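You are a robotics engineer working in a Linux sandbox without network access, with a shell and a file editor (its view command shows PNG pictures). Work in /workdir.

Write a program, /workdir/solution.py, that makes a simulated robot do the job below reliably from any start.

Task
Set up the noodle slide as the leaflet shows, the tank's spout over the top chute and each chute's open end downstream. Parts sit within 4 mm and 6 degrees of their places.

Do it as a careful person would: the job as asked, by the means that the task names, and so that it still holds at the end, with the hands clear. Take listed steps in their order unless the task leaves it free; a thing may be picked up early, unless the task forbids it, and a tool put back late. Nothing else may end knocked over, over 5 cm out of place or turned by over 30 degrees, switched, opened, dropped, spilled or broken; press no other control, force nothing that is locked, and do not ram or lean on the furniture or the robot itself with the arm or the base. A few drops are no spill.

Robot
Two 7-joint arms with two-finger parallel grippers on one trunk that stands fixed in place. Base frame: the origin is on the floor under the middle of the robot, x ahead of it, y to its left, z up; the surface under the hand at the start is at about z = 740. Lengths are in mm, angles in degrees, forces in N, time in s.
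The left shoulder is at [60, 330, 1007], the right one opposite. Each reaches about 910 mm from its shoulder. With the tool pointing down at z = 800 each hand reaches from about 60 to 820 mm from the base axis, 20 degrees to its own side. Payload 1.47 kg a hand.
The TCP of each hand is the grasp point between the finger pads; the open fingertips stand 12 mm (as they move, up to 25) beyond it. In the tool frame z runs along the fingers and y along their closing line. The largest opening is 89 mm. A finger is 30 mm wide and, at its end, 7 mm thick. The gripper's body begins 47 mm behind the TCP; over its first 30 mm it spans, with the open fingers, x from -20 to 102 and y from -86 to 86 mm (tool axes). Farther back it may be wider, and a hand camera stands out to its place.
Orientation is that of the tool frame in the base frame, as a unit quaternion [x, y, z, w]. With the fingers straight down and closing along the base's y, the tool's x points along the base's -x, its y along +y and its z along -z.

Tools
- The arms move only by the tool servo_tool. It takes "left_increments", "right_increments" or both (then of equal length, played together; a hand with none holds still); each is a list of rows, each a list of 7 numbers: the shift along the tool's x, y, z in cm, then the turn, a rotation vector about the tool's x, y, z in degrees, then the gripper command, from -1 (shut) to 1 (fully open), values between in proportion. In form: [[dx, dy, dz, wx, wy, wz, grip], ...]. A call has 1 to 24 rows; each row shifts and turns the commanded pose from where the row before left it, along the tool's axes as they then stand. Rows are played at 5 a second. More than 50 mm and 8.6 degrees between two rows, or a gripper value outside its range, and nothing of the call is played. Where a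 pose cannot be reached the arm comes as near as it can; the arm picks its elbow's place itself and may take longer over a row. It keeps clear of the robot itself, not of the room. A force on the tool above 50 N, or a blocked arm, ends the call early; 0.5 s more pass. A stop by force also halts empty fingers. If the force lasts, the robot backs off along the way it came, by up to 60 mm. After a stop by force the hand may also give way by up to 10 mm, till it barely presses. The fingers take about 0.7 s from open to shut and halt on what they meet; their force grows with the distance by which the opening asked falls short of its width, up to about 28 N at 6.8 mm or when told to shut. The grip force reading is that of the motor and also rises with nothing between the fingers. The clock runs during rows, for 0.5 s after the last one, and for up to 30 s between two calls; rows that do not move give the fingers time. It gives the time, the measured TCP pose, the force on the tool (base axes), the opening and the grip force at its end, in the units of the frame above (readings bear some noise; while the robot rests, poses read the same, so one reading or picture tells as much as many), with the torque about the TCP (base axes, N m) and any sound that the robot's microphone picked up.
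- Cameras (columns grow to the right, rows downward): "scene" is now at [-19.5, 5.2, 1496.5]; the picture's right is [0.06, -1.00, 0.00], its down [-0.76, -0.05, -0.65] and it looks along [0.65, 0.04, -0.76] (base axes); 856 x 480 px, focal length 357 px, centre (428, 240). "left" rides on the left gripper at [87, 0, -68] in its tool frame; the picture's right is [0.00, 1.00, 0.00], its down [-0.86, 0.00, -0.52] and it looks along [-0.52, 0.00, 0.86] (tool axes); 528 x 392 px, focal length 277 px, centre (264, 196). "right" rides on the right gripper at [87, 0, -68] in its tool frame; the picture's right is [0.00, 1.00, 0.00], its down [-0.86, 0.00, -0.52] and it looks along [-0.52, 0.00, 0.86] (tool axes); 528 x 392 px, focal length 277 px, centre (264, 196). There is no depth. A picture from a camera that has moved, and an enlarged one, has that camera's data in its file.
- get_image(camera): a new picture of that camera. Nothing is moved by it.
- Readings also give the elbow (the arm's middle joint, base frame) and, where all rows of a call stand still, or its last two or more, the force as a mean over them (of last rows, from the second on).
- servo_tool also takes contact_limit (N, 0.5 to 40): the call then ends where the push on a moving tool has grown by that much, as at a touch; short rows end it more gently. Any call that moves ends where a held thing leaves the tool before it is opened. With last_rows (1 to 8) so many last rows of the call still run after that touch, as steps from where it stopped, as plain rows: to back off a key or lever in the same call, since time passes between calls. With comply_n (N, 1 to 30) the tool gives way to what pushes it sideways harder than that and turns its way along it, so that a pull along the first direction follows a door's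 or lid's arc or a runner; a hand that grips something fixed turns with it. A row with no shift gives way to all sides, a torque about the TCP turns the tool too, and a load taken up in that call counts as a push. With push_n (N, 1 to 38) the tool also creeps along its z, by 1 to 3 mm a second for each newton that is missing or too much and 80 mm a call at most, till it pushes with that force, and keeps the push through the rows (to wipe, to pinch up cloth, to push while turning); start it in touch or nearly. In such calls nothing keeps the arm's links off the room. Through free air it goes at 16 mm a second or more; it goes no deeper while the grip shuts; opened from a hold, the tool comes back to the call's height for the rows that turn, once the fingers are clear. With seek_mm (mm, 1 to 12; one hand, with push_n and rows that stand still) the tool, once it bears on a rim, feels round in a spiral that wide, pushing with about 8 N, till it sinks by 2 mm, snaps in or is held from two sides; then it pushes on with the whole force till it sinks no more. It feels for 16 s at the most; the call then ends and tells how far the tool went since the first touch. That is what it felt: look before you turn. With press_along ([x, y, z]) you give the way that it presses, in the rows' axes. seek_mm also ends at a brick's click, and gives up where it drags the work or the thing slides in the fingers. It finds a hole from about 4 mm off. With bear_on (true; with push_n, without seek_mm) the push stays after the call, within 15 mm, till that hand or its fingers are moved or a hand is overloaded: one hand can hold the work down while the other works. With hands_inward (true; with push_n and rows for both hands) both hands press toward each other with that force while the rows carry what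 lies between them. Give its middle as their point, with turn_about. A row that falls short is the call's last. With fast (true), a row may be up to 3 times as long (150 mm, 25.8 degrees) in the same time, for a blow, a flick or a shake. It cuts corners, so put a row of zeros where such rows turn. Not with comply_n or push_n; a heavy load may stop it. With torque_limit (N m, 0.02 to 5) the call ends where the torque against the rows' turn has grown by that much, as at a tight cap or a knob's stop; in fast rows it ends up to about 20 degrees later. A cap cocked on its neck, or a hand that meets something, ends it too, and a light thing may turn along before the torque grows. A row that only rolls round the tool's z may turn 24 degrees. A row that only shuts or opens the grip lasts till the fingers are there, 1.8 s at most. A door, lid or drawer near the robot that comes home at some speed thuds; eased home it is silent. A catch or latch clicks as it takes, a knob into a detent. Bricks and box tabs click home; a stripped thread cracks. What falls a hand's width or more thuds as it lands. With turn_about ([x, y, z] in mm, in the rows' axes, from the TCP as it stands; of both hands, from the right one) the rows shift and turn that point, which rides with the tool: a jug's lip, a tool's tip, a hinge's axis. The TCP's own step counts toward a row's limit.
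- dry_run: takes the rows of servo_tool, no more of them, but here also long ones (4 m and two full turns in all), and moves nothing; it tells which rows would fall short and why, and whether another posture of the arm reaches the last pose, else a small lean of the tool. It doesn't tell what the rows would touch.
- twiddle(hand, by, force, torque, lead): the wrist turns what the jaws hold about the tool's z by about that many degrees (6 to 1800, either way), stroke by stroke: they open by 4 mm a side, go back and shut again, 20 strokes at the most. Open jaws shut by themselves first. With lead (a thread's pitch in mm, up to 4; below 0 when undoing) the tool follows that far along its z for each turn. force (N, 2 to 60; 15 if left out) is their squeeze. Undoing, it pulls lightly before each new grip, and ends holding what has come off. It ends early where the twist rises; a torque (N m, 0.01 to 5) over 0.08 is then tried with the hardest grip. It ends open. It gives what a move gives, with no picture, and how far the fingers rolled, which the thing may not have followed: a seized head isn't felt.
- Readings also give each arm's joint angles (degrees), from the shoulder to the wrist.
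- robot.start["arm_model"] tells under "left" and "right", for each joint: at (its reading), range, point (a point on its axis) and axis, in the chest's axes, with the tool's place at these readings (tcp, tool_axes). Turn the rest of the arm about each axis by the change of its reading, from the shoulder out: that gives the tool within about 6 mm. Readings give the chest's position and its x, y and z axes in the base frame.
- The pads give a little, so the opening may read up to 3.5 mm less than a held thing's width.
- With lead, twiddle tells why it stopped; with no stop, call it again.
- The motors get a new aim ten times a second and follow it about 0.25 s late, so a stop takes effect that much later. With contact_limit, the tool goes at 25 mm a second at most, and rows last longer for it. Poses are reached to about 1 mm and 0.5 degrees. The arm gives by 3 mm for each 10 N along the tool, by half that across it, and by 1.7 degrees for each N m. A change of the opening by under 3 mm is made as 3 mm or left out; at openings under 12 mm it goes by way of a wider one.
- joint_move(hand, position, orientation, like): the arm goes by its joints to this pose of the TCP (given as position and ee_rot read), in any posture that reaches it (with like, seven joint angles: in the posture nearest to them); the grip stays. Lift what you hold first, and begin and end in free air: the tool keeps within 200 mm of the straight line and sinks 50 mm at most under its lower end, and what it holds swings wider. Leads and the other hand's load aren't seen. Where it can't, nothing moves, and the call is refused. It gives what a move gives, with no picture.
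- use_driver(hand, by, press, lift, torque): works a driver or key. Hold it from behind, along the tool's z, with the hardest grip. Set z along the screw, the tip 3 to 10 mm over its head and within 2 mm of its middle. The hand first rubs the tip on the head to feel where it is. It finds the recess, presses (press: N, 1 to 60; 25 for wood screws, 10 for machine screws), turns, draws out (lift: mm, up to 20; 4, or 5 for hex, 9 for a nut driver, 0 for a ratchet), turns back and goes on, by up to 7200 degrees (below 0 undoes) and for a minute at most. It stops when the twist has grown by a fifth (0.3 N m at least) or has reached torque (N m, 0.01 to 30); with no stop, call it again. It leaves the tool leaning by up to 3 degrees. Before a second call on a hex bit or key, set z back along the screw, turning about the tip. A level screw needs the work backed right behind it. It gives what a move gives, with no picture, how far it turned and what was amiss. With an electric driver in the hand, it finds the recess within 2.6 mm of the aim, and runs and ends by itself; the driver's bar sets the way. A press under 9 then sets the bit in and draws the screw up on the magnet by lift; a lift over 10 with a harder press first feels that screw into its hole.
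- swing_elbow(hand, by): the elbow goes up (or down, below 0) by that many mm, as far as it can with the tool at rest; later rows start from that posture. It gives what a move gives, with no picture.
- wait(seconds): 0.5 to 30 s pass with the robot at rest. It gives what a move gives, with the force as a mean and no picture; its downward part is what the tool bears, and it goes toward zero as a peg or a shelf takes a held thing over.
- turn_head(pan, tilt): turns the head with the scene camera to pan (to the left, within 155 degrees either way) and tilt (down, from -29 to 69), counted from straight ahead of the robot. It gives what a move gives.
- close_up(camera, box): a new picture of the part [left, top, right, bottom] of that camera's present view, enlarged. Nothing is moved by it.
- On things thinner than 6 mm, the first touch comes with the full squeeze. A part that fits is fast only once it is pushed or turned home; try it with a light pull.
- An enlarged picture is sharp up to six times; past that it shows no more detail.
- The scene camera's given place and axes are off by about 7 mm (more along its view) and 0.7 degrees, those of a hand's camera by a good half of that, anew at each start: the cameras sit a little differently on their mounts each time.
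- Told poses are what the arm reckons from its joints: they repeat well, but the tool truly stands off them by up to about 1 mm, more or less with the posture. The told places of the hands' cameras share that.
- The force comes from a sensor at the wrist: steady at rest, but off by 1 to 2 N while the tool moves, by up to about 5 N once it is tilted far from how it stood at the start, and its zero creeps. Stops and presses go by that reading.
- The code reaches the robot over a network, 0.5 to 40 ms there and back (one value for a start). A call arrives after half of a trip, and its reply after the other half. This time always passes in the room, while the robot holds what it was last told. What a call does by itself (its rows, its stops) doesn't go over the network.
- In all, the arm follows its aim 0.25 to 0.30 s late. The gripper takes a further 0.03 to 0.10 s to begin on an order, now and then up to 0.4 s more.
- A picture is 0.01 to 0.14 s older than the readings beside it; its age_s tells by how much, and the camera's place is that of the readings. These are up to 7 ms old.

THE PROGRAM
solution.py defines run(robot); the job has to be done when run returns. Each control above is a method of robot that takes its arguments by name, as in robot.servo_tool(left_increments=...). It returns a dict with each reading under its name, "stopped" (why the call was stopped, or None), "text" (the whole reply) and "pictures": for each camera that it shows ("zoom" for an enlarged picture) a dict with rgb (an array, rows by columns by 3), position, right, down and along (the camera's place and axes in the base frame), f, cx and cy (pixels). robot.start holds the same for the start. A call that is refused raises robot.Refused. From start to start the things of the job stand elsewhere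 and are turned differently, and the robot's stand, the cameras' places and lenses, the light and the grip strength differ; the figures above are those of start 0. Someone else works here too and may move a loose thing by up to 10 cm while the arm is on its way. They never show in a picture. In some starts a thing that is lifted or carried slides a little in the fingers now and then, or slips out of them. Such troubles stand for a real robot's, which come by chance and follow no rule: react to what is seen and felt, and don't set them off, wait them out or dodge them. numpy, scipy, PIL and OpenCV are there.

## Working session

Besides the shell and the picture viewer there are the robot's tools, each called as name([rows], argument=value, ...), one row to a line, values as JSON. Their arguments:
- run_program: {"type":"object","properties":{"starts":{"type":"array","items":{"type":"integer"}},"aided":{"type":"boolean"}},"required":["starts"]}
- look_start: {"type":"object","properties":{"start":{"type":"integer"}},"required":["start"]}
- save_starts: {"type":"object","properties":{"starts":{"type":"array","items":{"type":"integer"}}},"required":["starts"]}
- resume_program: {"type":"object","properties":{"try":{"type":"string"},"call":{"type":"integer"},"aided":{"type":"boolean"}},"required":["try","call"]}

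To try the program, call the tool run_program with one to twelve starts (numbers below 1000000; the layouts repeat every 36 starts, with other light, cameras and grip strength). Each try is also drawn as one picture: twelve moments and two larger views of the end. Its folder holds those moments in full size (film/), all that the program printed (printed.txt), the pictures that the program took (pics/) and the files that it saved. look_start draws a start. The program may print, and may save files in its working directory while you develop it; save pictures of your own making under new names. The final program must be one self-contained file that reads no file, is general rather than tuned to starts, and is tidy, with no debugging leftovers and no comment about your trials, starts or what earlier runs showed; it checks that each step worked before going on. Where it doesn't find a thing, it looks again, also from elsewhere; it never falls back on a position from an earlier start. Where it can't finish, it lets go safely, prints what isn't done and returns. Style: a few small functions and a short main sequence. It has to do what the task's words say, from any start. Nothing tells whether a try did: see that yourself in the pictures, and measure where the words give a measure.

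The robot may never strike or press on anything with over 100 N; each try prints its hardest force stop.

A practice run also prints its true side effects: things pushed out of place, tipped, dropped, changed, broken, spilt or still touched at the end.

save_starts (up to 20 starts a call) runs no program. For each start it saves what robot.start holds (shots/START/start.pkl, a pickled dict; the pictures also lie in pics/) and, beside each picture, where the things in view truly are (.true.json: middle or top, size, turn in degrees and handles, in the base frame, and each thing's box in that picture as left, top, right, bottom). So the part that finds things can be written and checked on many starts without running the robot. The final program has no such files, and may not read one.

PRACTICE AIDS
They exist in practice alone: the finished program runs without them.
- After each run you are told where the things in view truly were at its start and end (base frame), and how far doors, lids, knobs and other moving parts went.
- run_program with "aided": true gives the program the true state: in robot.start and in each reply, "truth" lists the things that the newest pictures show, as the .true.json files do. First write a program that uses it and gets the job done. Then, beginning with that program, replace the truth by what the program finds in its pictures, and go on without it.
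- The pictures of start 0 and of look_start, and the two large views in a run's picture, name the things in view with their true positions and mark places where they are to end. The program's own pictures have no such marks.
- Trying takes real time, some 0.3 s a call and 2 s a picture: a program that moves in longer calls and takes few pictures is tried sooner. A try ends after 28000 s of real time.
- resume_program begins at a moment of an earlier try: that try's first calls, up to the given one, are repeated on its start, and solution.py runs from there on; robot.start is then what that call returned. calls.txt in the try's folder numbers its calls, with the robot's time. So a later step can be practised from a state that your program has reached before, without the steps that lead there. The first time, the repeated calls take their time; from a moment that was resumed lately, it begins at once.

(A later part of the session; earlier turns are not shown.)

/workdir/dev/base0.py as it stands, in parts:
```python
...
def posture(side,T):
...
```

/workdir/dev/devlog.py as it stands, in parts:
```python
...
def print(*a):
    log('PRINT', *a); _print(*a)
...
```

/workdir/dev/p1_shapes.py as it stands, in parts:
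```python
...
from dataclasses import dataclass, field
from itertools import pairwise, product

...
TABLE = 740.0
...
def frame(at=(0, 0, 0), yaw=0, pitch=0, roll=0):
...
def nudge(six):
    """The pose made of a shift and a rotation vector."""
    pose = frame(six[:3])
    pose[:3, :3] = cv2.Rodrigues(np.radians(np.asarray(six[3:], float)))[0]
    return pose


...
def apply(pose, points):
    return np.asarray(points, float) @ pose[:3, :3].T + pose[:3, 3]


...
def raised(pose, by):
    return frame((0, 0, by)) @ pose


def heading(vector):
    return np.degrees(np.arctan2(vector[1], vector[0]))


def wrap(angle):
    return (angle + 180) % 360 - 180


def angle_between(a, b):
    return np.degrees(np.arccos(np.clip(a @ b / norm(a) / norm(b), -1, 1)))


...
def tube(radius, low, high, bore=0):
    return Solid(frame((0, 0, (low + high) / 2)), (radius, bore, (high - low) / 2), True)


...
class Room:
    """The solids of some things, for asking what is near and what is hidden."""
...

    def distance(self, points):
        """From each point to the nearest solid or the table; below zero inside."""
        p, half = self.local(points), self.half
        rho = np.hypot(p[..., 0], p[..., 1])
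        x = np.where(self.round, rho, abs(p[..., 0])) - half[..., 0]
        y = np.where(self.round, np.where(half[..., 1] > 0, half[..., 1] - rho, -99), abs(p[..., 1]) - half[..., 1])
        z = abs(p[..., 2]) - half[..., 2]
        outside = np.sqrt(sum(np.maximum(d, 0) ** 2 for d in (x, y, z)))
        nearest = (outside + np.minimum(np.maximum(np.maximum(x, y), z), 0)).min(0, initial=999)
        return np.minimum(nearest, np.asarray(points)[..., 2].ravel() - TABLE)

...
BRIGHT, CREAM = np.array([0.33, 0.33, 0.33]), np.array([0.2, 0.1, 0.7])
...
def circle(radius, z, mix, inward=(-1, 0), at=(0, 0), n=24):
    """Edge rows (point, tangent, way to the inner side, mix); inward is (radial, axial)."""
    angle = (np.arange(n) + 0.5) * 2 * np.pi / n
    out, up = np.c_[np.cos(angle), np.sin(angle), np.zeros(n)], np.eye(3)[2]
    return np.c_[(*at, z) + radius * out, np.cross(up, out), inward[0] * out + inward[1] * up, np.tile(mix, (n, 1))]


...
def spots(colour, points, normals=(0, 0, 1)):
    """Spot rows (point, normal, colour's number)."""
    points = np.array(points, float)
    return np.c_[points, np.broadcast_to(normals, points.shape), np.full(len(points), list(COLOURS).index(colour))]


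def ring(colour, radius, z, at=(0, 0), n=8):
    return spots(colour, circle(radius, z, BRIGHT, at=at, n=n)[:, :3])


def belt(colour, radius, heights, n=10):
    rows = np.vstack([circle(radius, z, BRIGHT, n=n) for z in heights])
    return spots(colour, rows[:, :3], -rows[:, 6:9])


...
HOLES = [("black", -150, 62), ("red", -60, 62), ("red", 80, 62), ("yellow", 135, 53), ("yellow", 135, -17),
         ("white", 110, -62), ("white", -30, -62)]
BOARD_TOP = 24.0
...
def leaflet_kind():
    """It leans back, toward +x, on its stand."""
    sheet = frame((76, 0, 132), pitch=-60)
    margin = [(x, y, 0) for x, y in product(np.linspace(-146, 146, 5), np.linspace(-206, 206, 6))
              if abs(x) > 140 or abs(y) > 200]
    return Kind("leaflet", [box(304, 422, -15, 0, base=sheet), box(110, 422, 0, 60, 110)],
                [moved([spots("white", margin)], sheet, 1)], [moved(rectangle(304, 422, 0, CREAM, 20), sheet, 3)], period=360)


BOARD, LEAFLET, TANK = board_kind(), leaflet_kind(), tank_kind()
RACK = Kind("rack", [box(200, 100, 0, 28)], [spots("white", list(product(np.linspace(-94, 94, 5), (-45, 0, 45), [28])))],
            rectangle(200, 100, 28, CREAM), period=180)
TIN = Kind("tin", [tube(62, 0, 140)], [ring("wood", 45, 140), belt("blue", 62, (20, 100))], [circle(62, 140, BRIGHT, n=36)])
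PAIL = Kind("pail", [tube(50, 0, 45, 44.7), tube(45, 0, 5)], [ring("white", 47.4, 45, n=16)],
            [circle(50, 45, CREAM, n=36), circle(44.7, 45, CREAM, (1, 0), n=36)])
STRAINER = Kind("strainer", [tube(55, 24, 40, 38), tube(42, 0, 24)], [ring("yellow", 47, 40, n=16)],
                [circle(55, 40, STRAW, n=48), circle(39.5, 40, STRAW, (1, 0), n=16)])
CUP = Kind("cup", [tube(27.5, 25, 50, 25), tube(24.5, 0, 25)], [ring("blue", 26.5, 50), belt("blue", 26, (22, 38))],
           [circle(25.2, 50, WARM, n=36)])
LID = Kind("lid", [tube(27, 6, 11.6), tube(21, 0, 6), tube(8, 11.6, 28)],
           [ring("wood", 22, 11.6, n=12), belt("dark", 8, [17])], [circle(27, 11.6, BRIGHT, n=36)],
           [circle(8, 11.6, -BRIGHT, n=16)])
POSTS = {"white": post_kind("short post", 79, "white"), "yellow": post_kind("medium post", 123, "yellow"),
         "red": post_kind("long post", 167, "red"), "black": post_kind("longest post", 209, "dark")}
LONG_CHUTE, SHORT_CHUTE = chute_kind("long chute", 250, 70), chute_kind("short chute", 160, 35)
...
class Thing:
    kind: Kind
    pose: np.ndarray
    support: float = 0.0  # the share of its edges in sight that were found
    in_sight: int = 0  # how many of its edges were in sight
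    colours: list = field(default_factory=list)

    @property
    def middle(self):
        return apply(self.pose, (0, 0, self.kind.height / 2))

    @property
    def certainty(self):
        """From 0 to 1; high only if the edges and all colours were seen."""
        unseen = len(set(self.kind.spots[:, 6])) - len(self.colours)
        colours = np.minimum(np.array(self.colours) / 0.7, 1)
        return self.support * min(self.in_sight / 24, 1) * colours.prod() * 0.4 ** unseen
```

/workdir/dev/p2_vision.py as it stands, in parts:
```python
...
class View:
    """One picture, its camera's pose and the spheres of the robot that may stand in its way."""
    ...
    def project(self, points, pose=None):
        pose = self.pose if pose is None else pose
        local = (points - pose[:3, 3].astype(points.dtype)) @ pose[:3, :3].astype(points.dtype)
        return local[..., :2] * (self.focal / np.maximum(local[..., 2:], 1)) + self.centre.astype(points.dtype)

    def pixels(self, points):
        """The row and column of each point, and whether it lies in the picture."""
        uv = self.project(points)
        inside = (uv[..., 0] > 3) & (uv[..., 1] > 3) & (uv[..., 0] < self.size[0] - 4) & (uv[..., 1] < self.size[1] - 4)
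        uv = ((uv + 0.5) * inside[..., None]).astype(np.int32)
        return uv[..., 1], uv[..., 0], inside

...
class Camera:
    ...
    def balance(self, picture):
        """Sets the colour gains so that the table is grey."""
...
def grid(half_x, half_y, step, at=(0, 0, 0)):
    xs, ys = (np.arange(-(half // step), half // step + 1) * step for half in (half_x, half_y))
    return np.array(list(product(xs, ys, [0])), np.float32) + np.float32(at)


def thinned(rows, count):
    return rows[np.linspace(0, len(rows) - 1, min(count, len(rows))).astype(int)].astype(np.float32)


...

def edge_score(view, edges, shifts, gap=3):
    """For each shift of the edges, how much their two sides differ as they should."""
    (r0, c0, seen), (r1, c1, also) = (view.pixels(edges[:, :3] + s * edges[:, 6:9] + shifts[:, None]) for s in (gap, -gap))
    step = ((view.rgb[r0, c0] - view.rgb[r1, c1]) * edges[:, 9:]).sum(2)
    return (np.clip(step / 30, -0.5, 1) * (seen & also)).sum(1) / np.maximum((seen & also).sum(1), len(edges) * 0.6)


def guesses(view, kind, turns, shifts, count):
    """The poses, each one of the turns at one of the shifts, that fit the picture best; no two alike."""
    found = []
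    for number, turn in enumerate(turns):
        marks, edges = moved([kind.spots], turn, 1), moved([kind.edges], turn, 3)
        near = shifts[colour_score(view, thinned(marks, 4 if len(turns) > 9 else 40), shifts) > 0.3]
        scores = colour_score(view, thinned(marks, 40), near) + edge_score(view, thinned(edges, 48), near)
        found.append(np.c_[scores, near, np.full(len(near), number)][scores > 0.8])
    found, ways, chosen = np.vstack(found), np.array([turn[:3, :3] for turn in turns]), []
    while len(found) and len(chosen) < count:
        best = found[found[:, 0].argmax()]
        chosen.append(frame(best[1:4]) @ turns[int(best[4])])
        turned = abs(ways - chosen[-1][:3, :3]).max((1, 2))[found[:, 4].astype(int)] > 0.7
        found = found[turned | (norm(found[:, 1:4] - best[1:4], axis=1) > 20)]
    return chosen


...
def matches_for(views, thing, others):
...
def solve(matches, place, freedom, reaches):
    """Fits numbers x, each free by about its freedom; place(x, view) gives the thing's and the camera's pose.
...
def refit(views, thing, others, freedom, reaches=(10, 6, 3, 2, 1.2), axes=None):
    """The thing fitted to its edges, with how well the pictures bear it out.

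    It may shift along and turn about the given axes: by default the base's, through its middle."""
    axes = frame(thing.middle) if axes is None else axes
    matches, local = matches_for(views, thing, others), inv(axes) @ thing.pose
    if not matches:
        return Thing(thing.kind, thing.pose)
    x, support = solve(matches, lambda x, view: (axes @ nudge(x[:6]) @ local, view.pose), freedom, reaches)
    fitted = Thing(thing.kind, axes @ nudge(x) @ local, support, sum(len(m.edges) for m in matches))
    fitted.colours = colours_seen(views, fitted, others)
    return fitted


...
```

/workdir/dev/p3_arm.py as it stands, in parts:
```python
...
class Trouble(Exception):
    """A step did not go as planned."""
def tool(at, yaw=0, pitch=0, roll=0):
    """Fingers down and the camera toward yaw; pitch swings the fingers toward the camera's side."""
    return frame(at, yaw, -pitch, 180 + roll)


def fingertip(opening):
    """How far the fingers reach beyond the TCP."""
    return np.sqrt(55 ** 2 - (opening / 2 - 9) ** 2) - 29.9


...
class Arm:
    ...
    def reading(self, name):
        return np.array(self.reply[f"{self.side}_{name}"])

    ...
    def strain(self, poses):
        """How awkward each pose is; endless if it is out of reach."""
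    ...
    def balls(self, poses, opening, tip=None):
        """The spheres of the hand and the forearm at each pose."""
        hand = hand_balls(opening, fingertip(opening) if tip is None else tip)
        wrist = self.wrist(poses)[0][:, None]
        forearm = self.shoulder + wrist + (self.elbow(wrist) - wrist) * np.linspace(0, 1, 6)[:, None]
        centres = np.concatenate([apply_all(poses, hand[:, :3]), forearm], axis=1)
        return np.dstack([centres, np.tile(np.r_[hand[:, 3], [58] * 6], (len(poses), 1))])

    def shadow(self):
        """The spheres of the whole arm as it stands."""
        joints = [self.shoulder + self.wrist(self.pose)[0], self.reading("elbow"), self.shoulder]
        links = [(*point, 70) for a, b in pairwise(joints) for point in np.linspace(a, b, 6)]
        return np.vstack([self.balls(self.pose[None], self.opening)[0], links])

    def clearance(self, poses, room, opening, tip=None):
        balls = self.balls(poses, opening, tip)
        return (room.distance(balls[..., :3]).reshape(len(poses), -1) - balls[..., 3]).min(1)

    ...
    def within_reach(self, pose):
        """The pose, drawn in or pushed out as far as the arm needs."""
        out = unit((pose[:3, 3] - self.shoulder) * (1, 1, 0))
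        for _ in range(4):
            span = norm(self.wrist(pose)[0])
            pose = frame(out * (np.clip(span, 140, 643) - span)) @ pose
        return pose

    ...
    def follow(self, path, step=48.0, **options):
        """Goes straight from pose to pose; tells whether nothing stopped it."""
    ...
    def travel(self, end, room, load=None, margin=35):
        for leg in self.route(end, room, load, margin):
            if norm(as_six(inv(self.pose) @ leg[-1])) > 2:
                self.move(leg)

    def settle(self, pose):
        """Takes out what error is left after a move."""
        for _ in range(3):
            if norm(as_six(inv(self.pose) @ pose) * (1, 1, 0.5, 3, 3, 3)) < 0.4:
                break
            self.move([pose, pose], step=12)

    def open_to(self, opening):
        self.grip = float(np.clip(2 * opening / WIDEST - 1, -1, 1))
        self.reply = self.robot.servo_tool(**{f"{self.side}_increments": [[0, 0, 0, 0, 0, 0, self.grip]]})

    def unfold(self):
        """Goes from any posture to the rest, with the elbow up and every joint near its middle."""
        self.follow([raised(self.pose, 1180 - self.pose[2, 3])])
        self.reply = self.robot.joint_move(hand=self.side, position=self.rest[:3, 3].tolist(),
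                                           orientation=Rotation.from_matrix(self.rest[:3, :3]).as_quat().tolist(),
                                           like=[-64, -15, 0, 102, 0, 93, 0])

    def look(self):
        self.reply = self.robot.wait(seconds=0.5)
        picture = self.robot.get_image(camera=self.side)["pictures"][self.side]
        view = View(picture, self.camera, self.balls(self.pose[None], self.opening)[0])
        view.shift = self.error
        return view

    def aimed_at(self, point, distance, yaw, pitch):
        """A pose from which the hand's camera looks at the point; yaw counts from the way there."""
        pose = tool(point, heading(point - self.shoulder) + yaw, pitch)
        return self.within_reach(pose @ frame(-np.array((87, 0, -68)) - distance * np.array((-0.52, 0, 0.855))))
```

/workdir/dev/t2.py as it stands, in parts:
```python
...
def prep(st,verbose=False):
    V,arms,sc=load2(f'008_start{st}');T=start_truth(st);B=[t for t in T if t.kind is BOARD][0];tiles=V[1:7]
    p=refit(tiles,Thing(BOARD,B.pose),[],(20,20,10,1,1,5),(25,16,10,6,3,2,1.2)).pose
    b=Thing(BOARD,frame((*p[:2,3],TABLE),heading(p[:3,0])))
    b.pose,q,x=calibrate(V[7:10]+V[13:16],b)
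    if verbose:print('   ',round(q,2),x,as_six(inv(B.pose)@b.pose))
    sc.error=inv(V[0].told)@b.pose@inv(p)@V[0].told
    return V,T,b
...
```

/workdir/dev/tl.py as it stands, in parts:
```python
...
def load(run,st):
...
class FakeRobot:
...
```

View /workdir/pics/m.png

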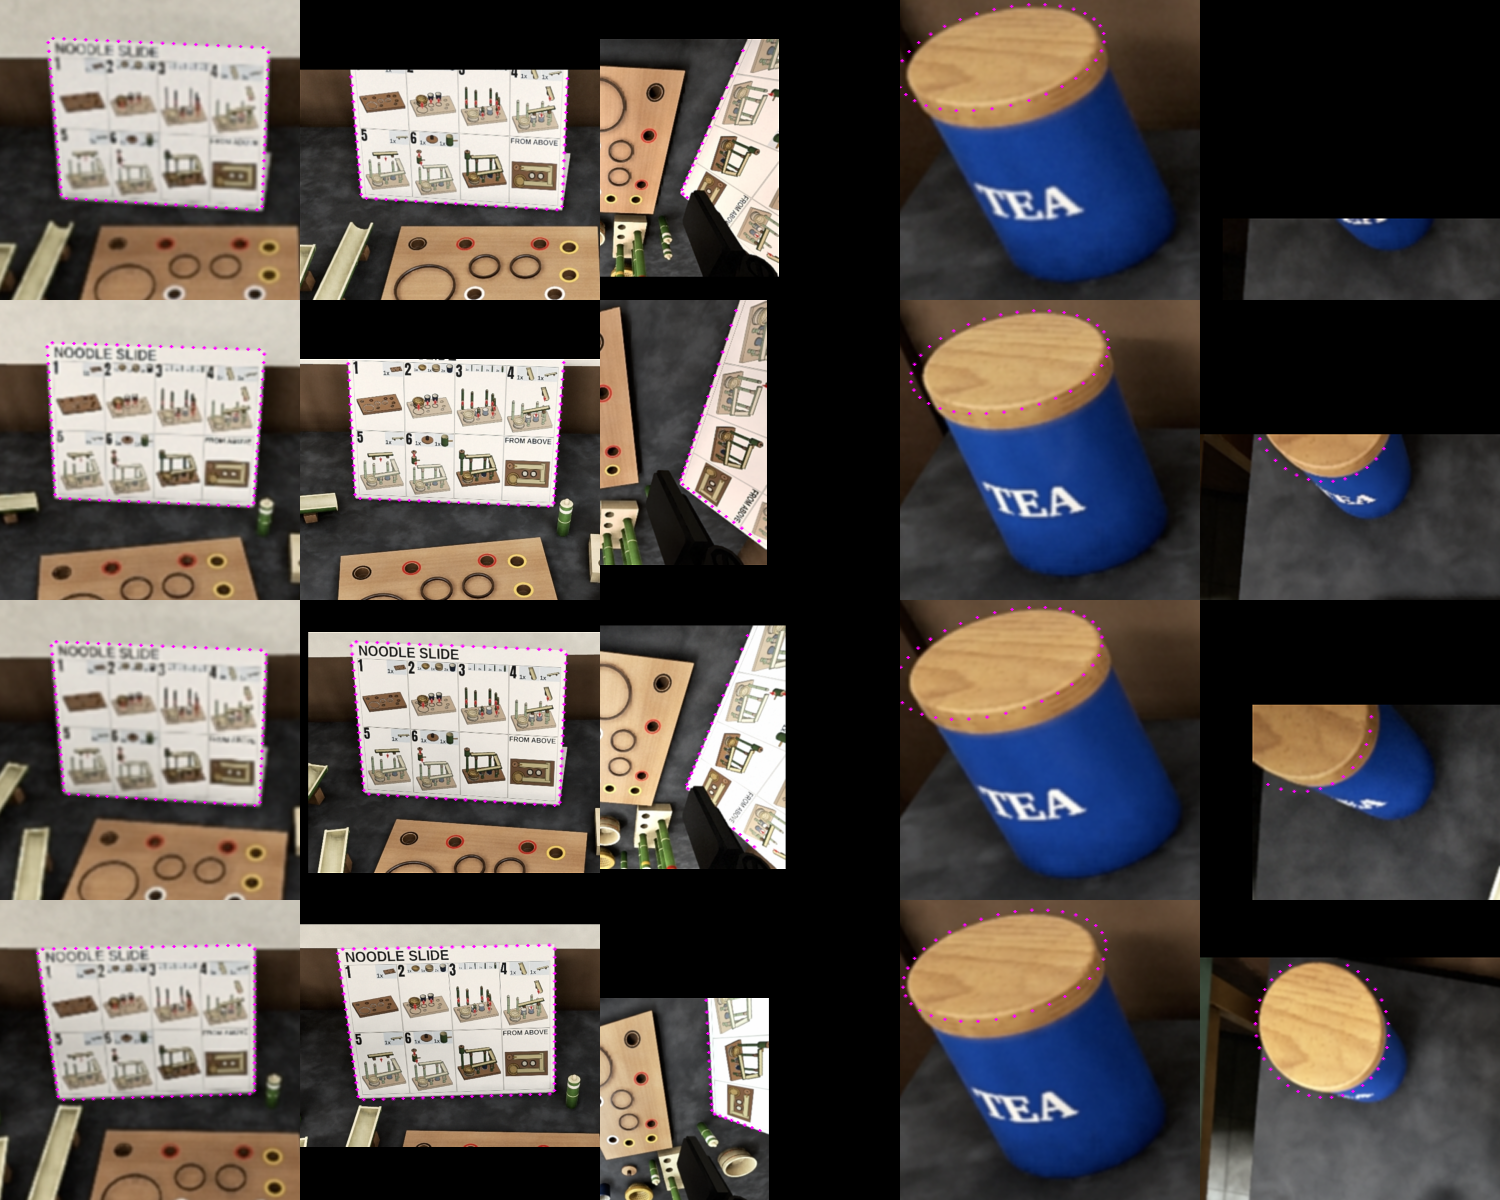

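```bash
cd /workdir/dev; python3 - <<'E'
s=open('p1_shapes.py').read()
s=s.replace("frame((76, 0, 132), pitch=-60)","frame((76, 0, 134), pitch=-60)")
s=s.replace('''[tube(62, 0, 140)], [ring("wood", 45, 140), belt("blue", 62, (20, 100))], [circle(62, 140, BRIGHT, n=36)]''','''[tube(58, 0, 140)], [ring("wood", 45, 140), belt("blue", 58, (20, 100))], [circle(58, 140, BRIGHT, n=36)]''')
open('p1_shapes.py','w').write(s)
s=open('p2_vision.py').read()
s=s.replace('''    x, support = solve(matches, lambda x, view: (axes @ nudge(x[:6]) @ local, view.pose), freedom, reaches)
    fitted = Thing(thing.kind, axes @ nudge(x) @ local,''','''
    def place(x, view):
        return axes @ nudge(x[:6]) @ local, frame(x[6:9] * (view.camera is not views[0].camera)) @ view.pose

    cameras_differ = 0.7 * (views[0].camera is not views[-1].camera)
    x, support = solve(matches, place, (*freedom, *[cameras_differ] * 3), reaches)
    fitted = Thing(thing.kind, axes @ nudge(x[:6]) @ local,''')
s=s.replace('''    found = []
    for number, turn in enumerate(turns):
''','''    span = 1 + int(kind.radius / 2 * view.focal / (view.pose[2, 3] - TABLE))
    coloured = cv2.dilate(view.likeness[int(kind.spots[0, 6])], np.ones((span, span)))
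    rows, columns, inside = view.pixels(shifts + np.float32(apply(turns[0], (0, 0, kind.spots[:, 2].mean()))))
    shifts, found = shifts[inside & (coloured[rows, columns] > 0.5)], []
    for number, turn in enumerate(turns):
''')
s=s.replace("apply(turns[0], (0, 0, kind.spots[:, 2].mean()))","apply(turns[0], kind.spots[kind.spots[:, 6] == kind.spots[0, 6], :3].mean(0))")
s=s.replace("edge_score(view, thinned(edges, 48), near)","edge_score(view, thinned(edges, 48), near, 2.5 + kind.radius / 50)").replace("shifts, gap=3):","shifts, gap):")
open('p2_vision.py','w').write(s)
s=open('p3_arm.py').read()
s=s.replace('''    def look(self):
''','''    def park(self, room):
        self.travel(self.rest, room)
        if abs(self.reading("joint angles")[2]) > 20:
            self.unfold()

    def look(self):
''')
s=s.replace('''        self.follow([raised(self.pose, 1180 - self.pose[2, 3])])
''','''        if self.pose[2, 3] < 1140:
            self.follow([raised(self.pose, 1180 - self.pose[2, 3])])
''')
s=s[:s.index("    def aimed_at")]+'''    def look_at(self, point, room, yaw=0, pitch=25):
        """Takes a picture of the point from well above all things; yaw counts from the way there."""
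        pose = tool(point, heading(point - self.shoulder) + yaw, pitch) @ frame((130, 0, -290))
        pose = self.within_reach(raised(pose, max(1040 - pose[2, 3], 0)))
        while self.clearance(pose[None], room, self.opening)[0] < 40:
            pose = self.within_reach(raised(pose, 20))
        self.travel(pose, room)
        return self.look()
'''
open('p3_arm.py','w').write(s)
E
rm p4_find.py
cat > p4_plan.py <<'E'


# ---------------------------------------------------------------- the leaflet

@dataclass(eq=False)
class Place:
    """Where a part belongs in the board's frame, how far it sinks into its seat, and what it rests on."""
    kind: Kind
    pose: np.ndarray
    sink: float
    on: tuple = ()


def leaflet_steps():
    """The places in the leaflet's order; within a step the order is free."""
    foot = BOARD_TOP - 18
    black, *red, yellow_a, yellow_b, white_a, white_b = (Place(POSTS[c], frame((x, y, foot)), 18) for c, x, y in HOLES)

    def on_posts(kind, posts, yaw):
        shoulder = np.mean([post.pose[:3, 3] for post in posts], axis=0) + (0, 0, posts[0].kind.height - 8.5)
        return Place(kind, frame(shoulder, yaw), 8.5, posts)

    pail = Place(PAIL, frame((-118, -48, BOARD_TOP)), 5)
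    strainer = Place(STRAINER, raised(pail.pose, 21), 24, (pail,))
    cups = [Place(CUP, frame((x, 2, BOARD_TOP)), 5) for x in (-18, 56)]
    tank = on_posts(TANK, (black,), 0)
    return [[pail], [strainer], cups, [white_a, white_b, black, yellow_a, yellow_b, *red],
            [on_posts(LONG_CHUTE, (white_a, white_b), 180)], [on_posts(SHORT_CHUTE, (yellow_a, yellow_b), -90)],
            [on_posts(LONG_CHUTE, tuple(red), 0)], [tank], [Place(LID, raised(tank.pose, 64), 6, (tank,))]]


STEPS = leaflet_steps()
PLACES = [place for step in STEPS for place in step]


# ---------------------------------------------------------------- ways to hold the parts

HOVER = 70.0


@dataclass
class Grip:
    """How wide a part is between the pads, how far they open for it, and tool poses in its frame."""
    width: float
    opening: float
    holds: np.ndarray
    costs: np.ndarray


def grip_at(point, width, opening, depth, turns=(0,), rolls=(0,)):
    """The fingers reach past the point by depth or, where there is no room for that, only just."""
    holds, costs = [], []
    for turn, pitch, roll, shallow in product(turns, (0, 12, 25, 38, 55, 70, -15, -30, -45), rolls, (False, True)):
        back = (10 * np.sign(pitch), 0, 6) if shallow else (0, 0, depth)
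        holds.append(frame(yaw=turn) @ tool(point, 0, pitch, roll) @ frame(np.add(back, (0, 0, -fingertip(width)))))
        costs.append(0.3 * abs(pitch) + 1.5 * max(abs(pitch) - 30, 0) + 3 * abs(roll) + 40 * shallow)
    return Grip(width, opening, np.array(holds), np.array(costs))


GRIPS = {PAIL: grip_at((0, 47.4, 36), 7, 32, 12), STRAINER: grip_at((0, 47, 32), 20, 42, 12),
         CUP: grip_at((0, 0, 44), 55, 76, 16), LID: grip_at((0, 0, 22), 16, 40, 7.5),
         TANK: grip_at((0, 0, 56), 52, 72, 18, range(0, 360, 15)),
         **{kind: grip_at((0, 0, 42), 44, 64, 19, (0, 180), (0, -8, 8)) for kind in (LONG_CHUTE, SHORT_CHUTE)},
         **{kind: grip_at((0, 0, kind.height - 25), 24, 42, 18) for kind in POSTS.values()}}


def ways(arm, thing, others, failures):
    """For each hold on the thing, the best tool pose that can be come down to, and its cost."""
    grip = GRIPS[thing.kind]
    spins = np.array([frame(yaw=yaw) for yaw in range(0, 1 if thing.kind.period else 360, 15)])
    poses = (thing.pose @ spins @ grip.holds[:, None]).reshape(-1, 4, 4)
    costs = np.maximum(arm.strain(poses), arm.strain(raised(poses, HOVER))) + np.repeat(grip.costs, len(spins)) / 2
    for failed in failures:
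        costs += 30 * (abs(poses - failed)[:, :3, :3].max((1, 2)) < 0.3) * (norm(thing.middle - failed[:3, 3]) < 130)
    best = np.argsort(costs)
    tried = best[np.isfinite(costs[best]) & (poses[best, 2, 2] < -0.3)]
    near = [other for other in others if norm(other.middle - thing.middle) < other.kind.radius + 450]
    gaps = np.full((2, len(poses)), -1.0)
    for gap, room in zip(gaps, (Room([thing]), Room(near))):
        gap[tried] = 99
        for lift in (0, 15, 32, 50, HOVER):
            gap[tried] = np.minimum(gap[tried], arm.clearance(raised(poses[tried], lift), room, grip.opening, fingertip(grip.width)))
            tried = tried[gap[tried] > 1]
    costs += 2 * np.maximum(12 - gaps[1], 0) + 10 * np.maximum(5 - gaps[1], 0) + np.where(gaps.min(0) > 1, 0, np.inf)
    best = costs.reshape(-1, len(spins)).argmin(1) + len(spins) * np.arange(len(grip.holds))
    return poses[best], costs[best]


@dataclass
class Move:
    """An arm takes a thing at one tool pose and leaves it at another."""
    cost: float
    arm: Arm
    thing: Thing
    take: np.ndarray
    leave: np.ndarray
    sink: float


def join(thing, takes, leaves, sink):
    """The cheapest move made of each arm's ways to take the thing and to leave it."""
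    moves = []
    for arm in takes:
        costs = takes[arm][1] + leaves[arm][1]
        best = costs.argmin()
        moves.append(Move(costs[best], arm, thing, takes[arm][0][best], leaves[arm][0][best], sink))
    return min(moves, key=lambda move: move.cost)
E
cat > p5_bench.py <<'E'


# ---------------------------------------------------------------- knowing the table

FIXTURES = [BOARD, LEAFLET, RACK, TIN]
SEARCH_ORDER = [*FIXTURES, LONG_CHUTE, SHORT_CHUTE, PAIL, STRAINER, CUP, *list(POSTS.values())[::-1], TANK, LID]
LOOKOUTS = [("right", 750, -280), ("left", 720, 480), ("right", 470, -380), ("left", 450, 520), ("left", 750, 100),
            ("right", 400, 0)]


def overlaps(thing, others):
    return np.mean(Room(others).distance(apply(thing.pose, thing.kind.spots[:, :3])) < 2) > 0.25


def misplacement(thing, pose):
    """How far, in mm and in degrees, the thing is from that pose."""
    axes = (2, 0) if thing.kind.period else (2,)
    return (norm(thing.middle - Thing(thing.kind, pose).middle),
            max(angle_between(thing.pose[:3, axis], pose[:3, axis]) for axis in axes))


class Bench:
    """The robot, and what it knows of the things on the table."""

    def __init__(self, robot):
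        self.robot, self.things, self.failures = robot, [], []
        self.arms = {side: Arm(robot, side) for side in ("left", "right")}
        self.camera = Camera("scene")
        self.camera.balance(robot.start["pictures"]["scene"])
        self.overview = None

    def all(self, kind):
        return [thing for thing in self.things if thing.kind is kind]

    def others(self, thing):
        return [other for other in self.things if other is not thing]

    @property
    def board(self):
        return self.all(BOARD)[0]

    def missing(self, kind):
        return max(sum(place.kind is kind for place in PLACES), 1) - len(self.all(kind))

    def occupant(self, place):
        """The part that sits in this place, if any."""
        for thing in self.all(place.kind):
            shift, turn = misplacement(thing, self.board.pose @ place.pose)
            if shift < 3.3 and turn < 4.5:
                return thing
        return None

    def seat(self, place):
        """The place's pose, following the parts that it rests on."""
        pose = self.board.pose @ place.pose
        for support in filter(self.occupant, place.on):
            top = (0, 0, support.kind.height)
            off = apply(self.occupant(support).pose, top) - apply(self.board.pose @ support.pose, top)
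            pose = frame(off * (1, 1, 0) / len(place.on)) @ pose
        return pose

    def close_up(self, point, zoom=1000):
        """A part of the scene camera's view, with zoom as its focal length."""
        half = self.overview.size / 2 * self.overview.focal / zoom
        centre = np.clip(self.overview.project(np.array(point, float)), half, self.overview.size - half)
        reply = self.robot.close_up(camera="scene", box=np.r_[centre - half, centre + half].astype(int).tolist())
        return View(reply["pictures"]["zoom"], self.camera, np.vstack([arm.shadow() for arm in self.arms.values()]))

    def tiles(self):
        return [self.close_up((x, y, z)) for (x, z), y in product(((430, TABLE), (780, 840)), (-390, 60, 510))]

    def park(self):
        for arm in self.arms.values():
            arm.park(Room(self.things))

    def lookouts(self):
        """Pictures by the hands' cameras, one place after another."""
        for side, x, y in LOOKOUTS:
            yield self.use(self.arms[side]).look_at(np.array((x, y, TABLE)), Room(self.things))

    def use(self, arm):
        """Gets the other arm out of the way, and this one out of an awkward posture."""
        for other in self.arms.values():
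            if other is not arm or abs(arm.reading("joint angles")[2]) > 80:
                other.park(Room(self.things))
        return arm

    def get_ready(self):
        """Finds the board and learns from it how the three cameras sit on their mounts."""
        for arm in self.arms.values():
            arm.unfold()
        self.robot.turn_head(pan=0, tilt=50)
        self.overview = View(self.robot.get_image(camera="scene")["pictures"]["scene"], self.camera)
        loose, turns = (20, 20, 10, 1, 1, 5), [frame(yaw=yaw) for yaw in range(0, 360, 4)]
        for view in chain([self.overview], self.lookouts()):
            found = [refit([view], Thing(BOARD, pose), [], loose)
                     for pose in guesses(view, BOARD, turns, grid(300, 500, 8, (600, 60, TABLE)), 4)]
            seen = max(found, key=lambda thing: thing.support, default=None)
            if seen and seen.support > 0.5:
                break
        else:
            raise Trouble("the board is not to be found")
        seen = refit([self.close_up(seen.middle, 1300)], seen, [], loose)
        board = Thing(BOARD, frame((*seen.pose[:2, 3], TABLE), heading(seen.pose[:3, 0])))
        self.things = [board]
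        self.search(LEAFLET, [self.overview], [self.overview])
        views = [self.use(arm).look_at(board.middle + (0, aside * arm.sign, 0), Room(self.things), yaw * arm.sign, pitch)
                 for arm in self.arms.values() for aside, yaw, pitch in ((90, 100, 0), (0, 0, 35), (0, -100, 0))]

        def place(x, view):
            return board.pose @ nudge(x[:6]), view.told @ nudge(x[6:12] if view.camera.name == "left" else x[12:18])

        x, _ = solve(matches_for(views, board, []), place, (15, 15, 0, 0, 0, 2, *(5, 5, 5, 0.6, 0.6, 0.6) * 2),
                     (25, 16, 10, 6, 3, 2, 1.2))
        board.pose = board.pose @ nudge(x[:6])
        self.arms["left"].camera.error, self.arms["right"].camera.error = nudge(x[6:12]), nudge(x[12:])
        if seen.support > 0.5:
            self.camera.error = inv(self.overview.told) @ board.pose @ inv(seen.pose) @ self.overview.told
        self.things = [board]

    def footholds(self, step):
        """Points all over the table, on the board and in the rack where they lie over those."""
        points = grid(420, 760, step, (650, 60, TABLE))
        for kind, height in ((BOARD, BOARD_TOP), (RACK, 6)):
            points[Room(self.all(kind)).distance(points + (0, 0, 10)) < 0, 2] = TABLE + height
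        return points[Room(self.all(LEAFLET)).distance(points + (0, 0, 40)) > 0]

    def search(self, kind, views, fresh):
        """Looks for things of this kind in the fresh pictures, and judges them by all."""
        turns = [frame(yaw=yaw) for yaw in range(0, kind.period or 1, 6)]
        shifts = self.footholds(4 if kind.radius < 50 else 6)
        poses = [pose for view in fresh for pose in guesses(view, kind, turns, shifts, 6)]
        poses += [pose @ frame(yaw=180) for pose in poses if kind in (LONG_CHUTE, SHORT_CHUTE)]
        poses += [self.board.pose @ place.pose for place in PLACES if place.kind is kind]
        found = [refit(views, Thing(kind, pose), self.things, (8, 8, 1, 0, 0, 5 * bool(kind.period)))
                 for pose in poses if not overlaps(Thing(kind, pose), self.things)]
        for thing in sorted(found, key=lambda thing: -thing.certainty):
            if self.missing(kind) and thing.certainty > (0.3 if kind in FIXTURES else 0.5) and not overlaps(thing, self.things):
                self.things.append(thing)

    def check(self, views):
        """Forgets the things that are no longer where they were."""
        for thing in list(self.things):
            seen = refit(views, thing, self.others(thing), (4, 4, 1, 0, 0, 2 * bool(thing.kind.period)), (5, 3, 2, 1.2))
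            if seen.in_sight >= 40 and seen.likeness < 0.25:
                self.things.remove(thing)
            elif seen.certainty > 0.5 and norm(seen.middle - thing.middle) > 2.5:
                thing.pose = seen.pose

    def survey(self, views=()):
        """Brings the knowledge of the table up to date, looking from further places while a part is missing."""
        self.park()
        tiles = self.tiles()
        views = [*tiles, *views]
        self.check(tiles)
        for fresh in chain([tiles], ([view] for view in self.lookouts())):
            views += [view for view in fresh if view not in views]
            for kind in filter(self.missing, SEARCH_ORDER):
                self.search(kind, views, fresh)
            if not any(self.missing(kind) for kind in SEARCH_ORDER if kind is not TIN):
                break
        if not self.all(BOARD):
            raise Trouble("the board is not to be found")
E
cat > p6_job.py <<'E'


# ---------------------------------------------------------------- choosing the next move

def options(bench, thing, instead_of):
    return {arm: ways(arm, thing, bench.others(instead_of), bench.failures) for arm in bench.arms.values()}


def free_spots(bench, thing):
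    """Places on the table, among the other things and near both arms, where the thing could be set down."""
    known = np.float32([apply(t.pose, t.kind.skin)[:, :2].mean(0) for t in bench.things] + bench.ground)
    hull, room = cv2.convexHull(known), Room(bench.others(thing))
    points = [p for p in grid(300, 480, 60, (550, 0, TABLE)) if cv2.pointPolygonTest(hull, p[:2].tolist(), True) > 0]
    poses = [frame(p, yaw) for p in sorted(points, key=lambda p: np.hypot(p[0] - 400, p[1]))
             for yaw in range(0, thing.kind.period or 1, 90)]
    skin = thing.kind.skin * (1, 1, 0)
    return [pose for pose in poses if min(room.distance(apply(pose, skin) + (0, 0, z), table=False).min() for z in (10, 60)) > 30]


def choose(bench, step):
    """The best move for a step: straight to a place or, if no arm can do that well, to a spot on the way."""
    placed = [bench.occupant(place) for place in PLACES]
    open_places = [place for place in step if not bench.occupant(place)]
    takes = {thing: options(bench, thing, thing) for kind in {place.kind for place in open_places}
             for thing in bench.all(kind) if thing not in placed}
    pairs = [(thing, place, options(bench, Thing(place.kind, bench.seat(place)), thing))
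             for place in open_places for thing in takes if thing.kind is place.kind]
    if not pairs:
        raise Trouble(f"no {open_places[0].kind.name} is to be found")
    moves = [join(thing, takes[thing], leaves, place.sink) for thing, place, leaves in pairs]
    for move, (_, place, _) in zip(moves, pairs):
        move.cost += 6 * open_places.index(place)
    best = min(moves, key=lambda move: move.cost)
    for thing, place, leaves in pairs[:2] if best.cost > 100 else []:
        for pose in free_spots(bench, thing)[:16]:
            between = options(bench, Thing(thing.kind, pose), thing)
            move = join(thing, takes[thing], between, 0)
            move.cost += join(thing, between, leaves, 0).cost + 30
            best = min(best, move, key=lambda move: move.cost)
    if not np.isfinite(best.cost):
        raise Trouble(f"no hand can bring the {best.thing.kind.name} to its place")
    return best


# ---------------------------------------------------------------- moving a part

def follow_thing(bench, arm, thing, freedom):
    """Fits a standing thing anew in the hand's picture; returns how far it was off."""
    view = arm.look()
    seen = refit([view], thing, bench.others(thing), (freedom, freedom, 0.7, 0, 0, freedom / 2 * bool(thing.kind.period)))
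    if seen.in_sight >= 12 and seen.likeness < 0.35:
        bench.things.remove(thing)
        raise Trouble(f"the {thing.kind.name} is not where it was")
    off, thing.pose = norm(seen.middle - thing.middle), seen.pose
    return off


def take(bench, move):
    """Takes the thing and lifts it; returns its pose in the tool's frame."""
    arm, thing, grip = bench.use(move.arm), move.thing, GRIPS[move.thing.kind]
    hold, arm.error = inv(thing.pose) @ move.take, np.eye(4)
    arm.open_to(grip.opening)
    arm.travel(raised(move.take, HOVER), Room(bench.things))
    follow_thing(bench, arm, thing, 6)
    arm.move([raised(thing.pose @ hold, 48), thing.pose @ hold], step=10, contact_limit=6)
    if follow_thing(bench, arm, thing, 2) > 6:
        raise Trouble(f"the {thing.kind.name} has moved")
    if abs((inv(arm.pose) @ thing.pose @ hold)[1, 3]) > 1:
        arm.move([thing.pose @ hold] * 2, step=5)
    arm.open_to(0)
    if abs(arm.opening - grip.width) > 4.5:
        raise Trouble(f"the fingers did not close on the {thing.kind.name}")
    held = inv(arm.pose) @ thing.pose
    arm.move([raised(arm.pose, 30)], step=10)
    return held


def both_views(bench, arm, thing, held=None):
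    """The hand's picture, with the arm's error corrected by the board, and the head's."""
    arm.error = np.eye(4)
    view = arm.look()
    if held is not None:
        thing.pose = arm.pose @ held
    board = bench.board
    seen = refit([view], board, bench.others(board), (1, 1, 1, 0.25, 0.25, 0.4), (5, 3, 2, 1.2), frame(arm.pose[:3, 3]))
    if seen.in_sight > 30 and seen.support > 0.5:
        arm.error = view.shift = board.pose @ inv(seen.pose)
    if held is not None:
        thing.pose = arm.pose @ held
    return [view, bench.close_up(thing.middle, 1400)]


def measure_held(bench, arm, thing, held):
    """The thing's pose in the tool's frame as the pictures show it."""
    views = both_views(bench, arm, thing, held)
    freedom = (3, 3, 3, 4, 4, 3) if thing.kind in (PAIL, STRAINER) else (3, 1, 3, 1.5, 4, 1.5)
    seen = refit(views, thing, bench.others(thing), freedom, (14, 8, 5, 3, 2, 1.2), arm.pose)
    if seen.likeness < 0.3:
        raise Trouble(f"the {thing.kind.name} is not seen in the hand")
    thing.pose = seen.pose
    return inv(arm.pose) @ seen.pose


def lower(bench, arm, thing, held, goal, sink):
    """Lines the thing up over its seat and lowers it till it is seated."""
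    for attempt in range(5):
        for _ in range(3):
            held = measure_held(bench, arm, thing, held)
            shift, turn = misplacement(thing, raised(goal, thing.pose[2, 3] - goal[2, 3]))
            arm.settle(raised(goal, sink + 8) @ inv(held))
            if shift < 4 and turn < 2:
                break
        touched = not arm.follow([raised(goal, -3) @ inv(held)], step=2.5, contact_limit=5)
        if arm.opening < GRIPS[thing.kind].width - 5:
            raise Trouble(f"the {thing.kind.name} slipped out")
        thing.pose = arm.pose @ held
        if thing.pose[2, 3] - goal[2, 3] < 2.5:
            return
        arm.move([raised(goal, sink + 12) @ inv(held)], step=10)
    raise Trouble(f"the {thing.kind.name} does not go into its seat")


def let_go(bench, arm, thing):
    arm.open_to(GRIPS[thing.kind].opening)
    arm.move([arm.within_reach(raised(arm.pose, height)) for height in (10, 20, 30, 45, HOVER)])


def transfer(bench, move):
    arm, thing = move.arm, move.thing
    goal = move.leave @ inv(move.take) @ thing.pose
    held = take(bench, move)
    arm.travel(raised(goal, move.sink + 15) @ inv(held), Room(bench.others(thing)), apply(held, thing.kind.skin), 20)
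    lower(bench, arm, thing, held, goal, move.sink)
    let_go(bench, arm, thing)
    seen = refit(both_views(bench, arm, thing), thing, bench.others(thing), (2, 2, 2, 2, 2, 2 * bool(thing.kind.period)), (5, 3, 2, 1.2))
    if seen.likeness < 0.3:
        bench.things.remove(thing)
        raise Trouble(f"the {thing.kind.name} did not stay")
    thing.pose = seen.pose


def next_step(bench):
    return next((step for step in STEPS if not all(map(bench.occupant, step))), None)


def run(robot):
    bench = Bench(robot)
    bench.get_ready()
    bench.survey()
    bench.ground = [t.pose[:2, 3] for t in bench.things]
    troubles = 0
    for _ in range(26):
        step = next_step(bench)
        if step is None or troubles > 2:
            break
        move = choose(bench, step)
        try:
            transfer(bench, move)
        except Trouble as trouble:
            print(trouble)
            troubles += 1
            if move.arm.grip == -1 and move.arm.opening > 4:
                break
            move.arm.open_to(max(move.arm.opening, GRIPS[move.thing.kind].opening))
            move.arm.follow([move.arm.within_reach(raised(move.arm.pose, HOVER))], step=15)
            bench.survey()
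    bench.survey()
    for place in PLACES:
        if not bench.occupant(place):
            print("not in place:", place.kind.name)
E
python3 - <<'E'
s=open('/workdir/dev/p1_shapes.py').read()
s=s.replace("from itertools import pairwise","from itertools import chain, pairwise")
s=s.replace('''    def distance(self, points):''','''    def distance(self, points, table=True):''').replace("return np.minimum(nearest, np.asarray(points)[..., 2].ravel() - TABLE)","return np.minimum(nearest, np.asarray(points)[..., 2].ravel() - TABLE) if table else nearest")
s=s.replace('''    @property
    def certainty''','''    @property
    def likeness(self):
        """From 0 to 1; how well what was in sight fits."""
        return self.support * min(np.mean(self.colours or [1]) / 0.6, 1)

    @property
    def certainty''')
open('/workdir/dev/p1_shapes.py','w').write(s)
s=open('/workdir/dev/p3_arm.py').read()
s=s.replace(".reshape(len(poses), -1) - balls",".reshape(balls.shape[:2]) - balls")
open('/workdir/dev/p3_arm.py','w').write(s)
E
cat > t6.py <<'E'
"offline planner test on true layouts, with things found in the data"
from t2 import *
def bench_from(st):
    V,T,b=prep(st);S=pickle.load(open(f'/workdir/shots/{st}/start.pkl','rb'))
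    B=Bench(FakeRobot(S));B.things=[b];tiles=V[1:7];t0=time.time();views=list(tiles)
    for fresh in [tiles]+[[V[i]] for i in (17,11,16,10,12,18)]:
        views+=[v for v in fresh if v not in views]
        for kind in filter(B.missing,SEARCH_ORDER):B.search(kind,views,fresh)
        m=[k.name for k in SEARCH_ORDER if B.missing(k)]
        if not m:break
        print('   missing',m)
    s=''
    for c in B.things[1:]:
        e=min([(norm(t.pose[:2,3]-c.pose[:2,3]),abs(wrap(heading(t.pose[:3,0])-heading(c.pose[:3,0])))*bool(c.kind.period)) for t in T if t.kind is c.kind],default=(0,0))
        s+=' %s %.2f e%.0f/%.0f'%(''.join(w[0]+w[-1] for w in c.kind.name.split()),c.certainty,*e)
    print(st,'%.1fs'%(time.time()-t0),s)
    pickle.dump([(t.kind.name,t.pose) for t in B.things],open(f'things{st}.pkl','wb'))
    return B
if __name__=='__main__':
  for st in map(int,sys.argv[1:]):bench_from(st)
E
python3 t6.py 0 1 2 3 4 > o1.txt 2>&1 & python3 t6.py 5 6 7 8 9 > o2.txt 2>&1; wait; cat o1.txt o2.txt
```

```text
   missing ['tank']
   missing ['tank']
0 39.0s  lt 0.99 e0/0 rk 0.86 e0/0 tn 0.83 e0/0 lgce 0.99 e1/0 lgce 0.90 e2/0 stce 0.95 e1/0 pl 0.99 e2/0 sr 0.87 e4/0 cp 0.93 e2/0 cp 0.92 e2/0 ltpt 0.75 e1/0 lgpt 0.89 e0/0 lgpt 0.85 e0/0 mmpt 0.85 e1/0 mmpt 0.81 e1/0 stpt 0.74 e2/0 stpt 0.74 e1/0 ld 1.00 e0/0 tk 0.89 e2/1
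   missing ['cup', 'short post']
   missing ['cup']
   missing ['cup']
   missing ['cup']
   missing ['cup']
   missing ['cup']
   missing ['cup']
1 46.0s  lt 0.96 e0/0 rk 0.88 e0/0 tn 0.94 e0/0 lgce 0.96 e2/1 lgce 0.96 e2/1 stce 0.96 e2/0 pl 1.00 e0/0 sr 0.93 e2/0 cp 0.94 e1/0 ltpt 0.81 e1/0 lgpt 0.88 e0/0 lgpt 0.86 e0/0 mmpt 0.88 e1/0 mmpt 0.79 e2/0 stpt 0.60 e2/0 tk 0.96 e1/3 ld 1.00 e0/0 stpt 0.63 e2/0
   missing ['cup']
   missing ['cup']
   missing ['cup']
   missing ['cup']
   missing ['cup']
   missing ['cup']
   missing ['cup']
2 42.2s  lt 0.47 e0/0 rk 0.75 e0/0 tn 0.94 e0/0 lgce 0.97 e1/1 lgce 0.95 e1/0 stce 1.00 e3/1 pl 1.00 e1/0 sr 0.92 e3/0 ltpt 0.84 e2/0 lgpt 0.87 e1/0 lgpt 0.86 e1/0 mmpt 0.90 e1/0 mmpt 0.78 e1/0 stpt 0.78 e1/0 stpt 0.78 e3/0 tk 0.98 e3/2 ld 1.00 e0/0 cp 0.77 e1/0
   missing ['strainer', 'cup']
   missing ['cup']
   missing ['cup']
   missing ['cup']
   missing ['cup']
   missing ['cup']
   missing ['cup']
3 44.5s  lt 0.94 e0/0 rk 0.82 e0/0 tn 0.81 e0/0 lgce 0.96 e2/1 lgce 0.90 e3/1 stce 0.99 e4/1 pl 0.99 e3/0 ltpt 0.84 e4/0 lgpt 0.90 e3/0 lgpt 0.90 e4/0 mmpt 0.89 e4/0 mmpt 0.81 e3/0 stpt 0.80 e3/0 stpt 0.75 e7/0 tk 0.97 e5/3 ld 1.00 e0/0 sr 0.86 e5/0 cp 0.84 e4/0
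   missing ['cup', 'short post']
   missing ['cup']
   missing ['cup']
   missing ['cup']
   missing ['cup']
   missing ['cup']
   missing ['cup']
4 40.4s  lt 0.71 e0/0 rk 0.73 e0/0 tn 0.89 e0/0 lgce 0.96 e2/0 lgce 0.96 e2/0 stce 0.78 e197/35 pl 1.00 e1/0 sr 0.95 e2/0 cp 0.96 e1/0 ltpt 0.75 e1/0 lgpt 0.85 e0/0 lgpt 0.80 e1/0 mmpt 0.86 e2/0 mmpt 0.83 e1/0 stpt 0.65 e1/0 tk 0.97 e1/2 ld 1.00 e0/0 stpt 0.66 e2/0
   missing ['cup']
   missing ['cup']
   missing ['cup']
   missing ['cup']
5 43.4s  lt 0.66 e0/0 rk 0.85 e0/0 tn 0.86 e0/0 lgce 1.00 e1/0 lgce 0.90 e1/0 stce 0.80 e322/77 pl 0.99 e2/0 sr 0.97 e3/0 ltpt 0.80 e1/0 lgpt 0.91 e1/0 lgpt 0.88 e1/0 mmpt 0.85 e1/0 mmpt 0.85 e1/0 stpt 0.79 e2/0 stpt 0.66 e2/0 tk 0.83 e2/1 ld 1.00 e0/0 cp 0.75 e0/0 cp 0.82 e1/0
   missing ['cup']
   missing ['cup']
   missing ['cup']
6 45.5s  lt 0.87 e0/0 rk 0.89 e0/0 tn 0.81 e0/0 lgce 0.95 e2/0 lgce 0.76 e24/176 stce 0.94 e3/0 pl 1.00 e2/0 sr 0.97 e3/0 cp 0.89 e1/0 ltpt 0.80 e1/0 lgpt 0.87 e1/0 lgpt 0.72 e1/0 mmpt 0.83 e0/0 mmpt 0.78 e0/0 stpt 0.72 e1/0 stpt 0.69 e1/0 tk 0.95 e1/2 ld 1.00 e0/0 cp 0.82 e1/0
   missing ['long chute', 'cup']
   missing ['long chute', 'cup']
   missing ['long chute', 'cup']
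   missing ['long chute', 'cup']
   missing ['long chute', 'cup']
   missing ['long chute', 'cup']
   missing ['long chute', 'cup']
7 52.6s  lt 0.66 e0/0 rk 0.84 e0/0 tn 0.81 e0/0 lgce 0.96 e0/0 stce 0.99 e2/0 pl 1.00 e2/0 sr 0.95 e4/0 ltpt 0.82 e2/0 lgpt 0.90 e1/0 lgpt 0.88 e1/0 mmpt 0.94 e1/0 mmpt 0.87 e2/0 stpt 0.79 e3/0 stpt 0.75 e2/0 tk 0.95 e2/3 ld 1.00 e0/0 cp 1.00 e1/0
   missing ['cup']
   missing ['cup']
   missing ['cup']
   missing ['cup']
   missing ['cup']
   missing ['cup']
   missing ['cup']
8 44.0s  lt 0.75 e0/0 rk 0.64 e0/0 tn 0.94 e0/0 lgce 0.93 e1/0 lgce 0.79 e20/177 stce 0.97 e3/0 pl 0.92 e3/0 sr 0.91 e2/0 ltpt 0.84 e3/0 lgpt 0.86 e3/0 lgpt 0.84 e3/0 mmpt 0.84 e3/0 mmpt 0.76 e3/0 stpt 0.68 e2/0 stpt 0.65 e2/0 tk 0.85 e1/2 ld 1.00 e0/0
9 34.7s  lt 0.88 e0/0 rk 0.72 e0/0 tn 0.89 e0/0 lgce 0.96 e1/1 lgce 0.82 e19/0 stce 0.64 e143/7 pl 1.00 e2/0 sr 0.97 e5/0 cp 0.90 e2/0 cp 0.81 e2/0 ltpt 0.79 e1/0 lgpt 0.89 e2/0 lgpt 0.84 e1/0 mmpt 0.88 e0/0 mmpt 0.84 e0/0 stpt 0.69 e2/0 stpt 0.67 e2/0 tk 0.90 e3/1 ld 1.00 e0/0
```

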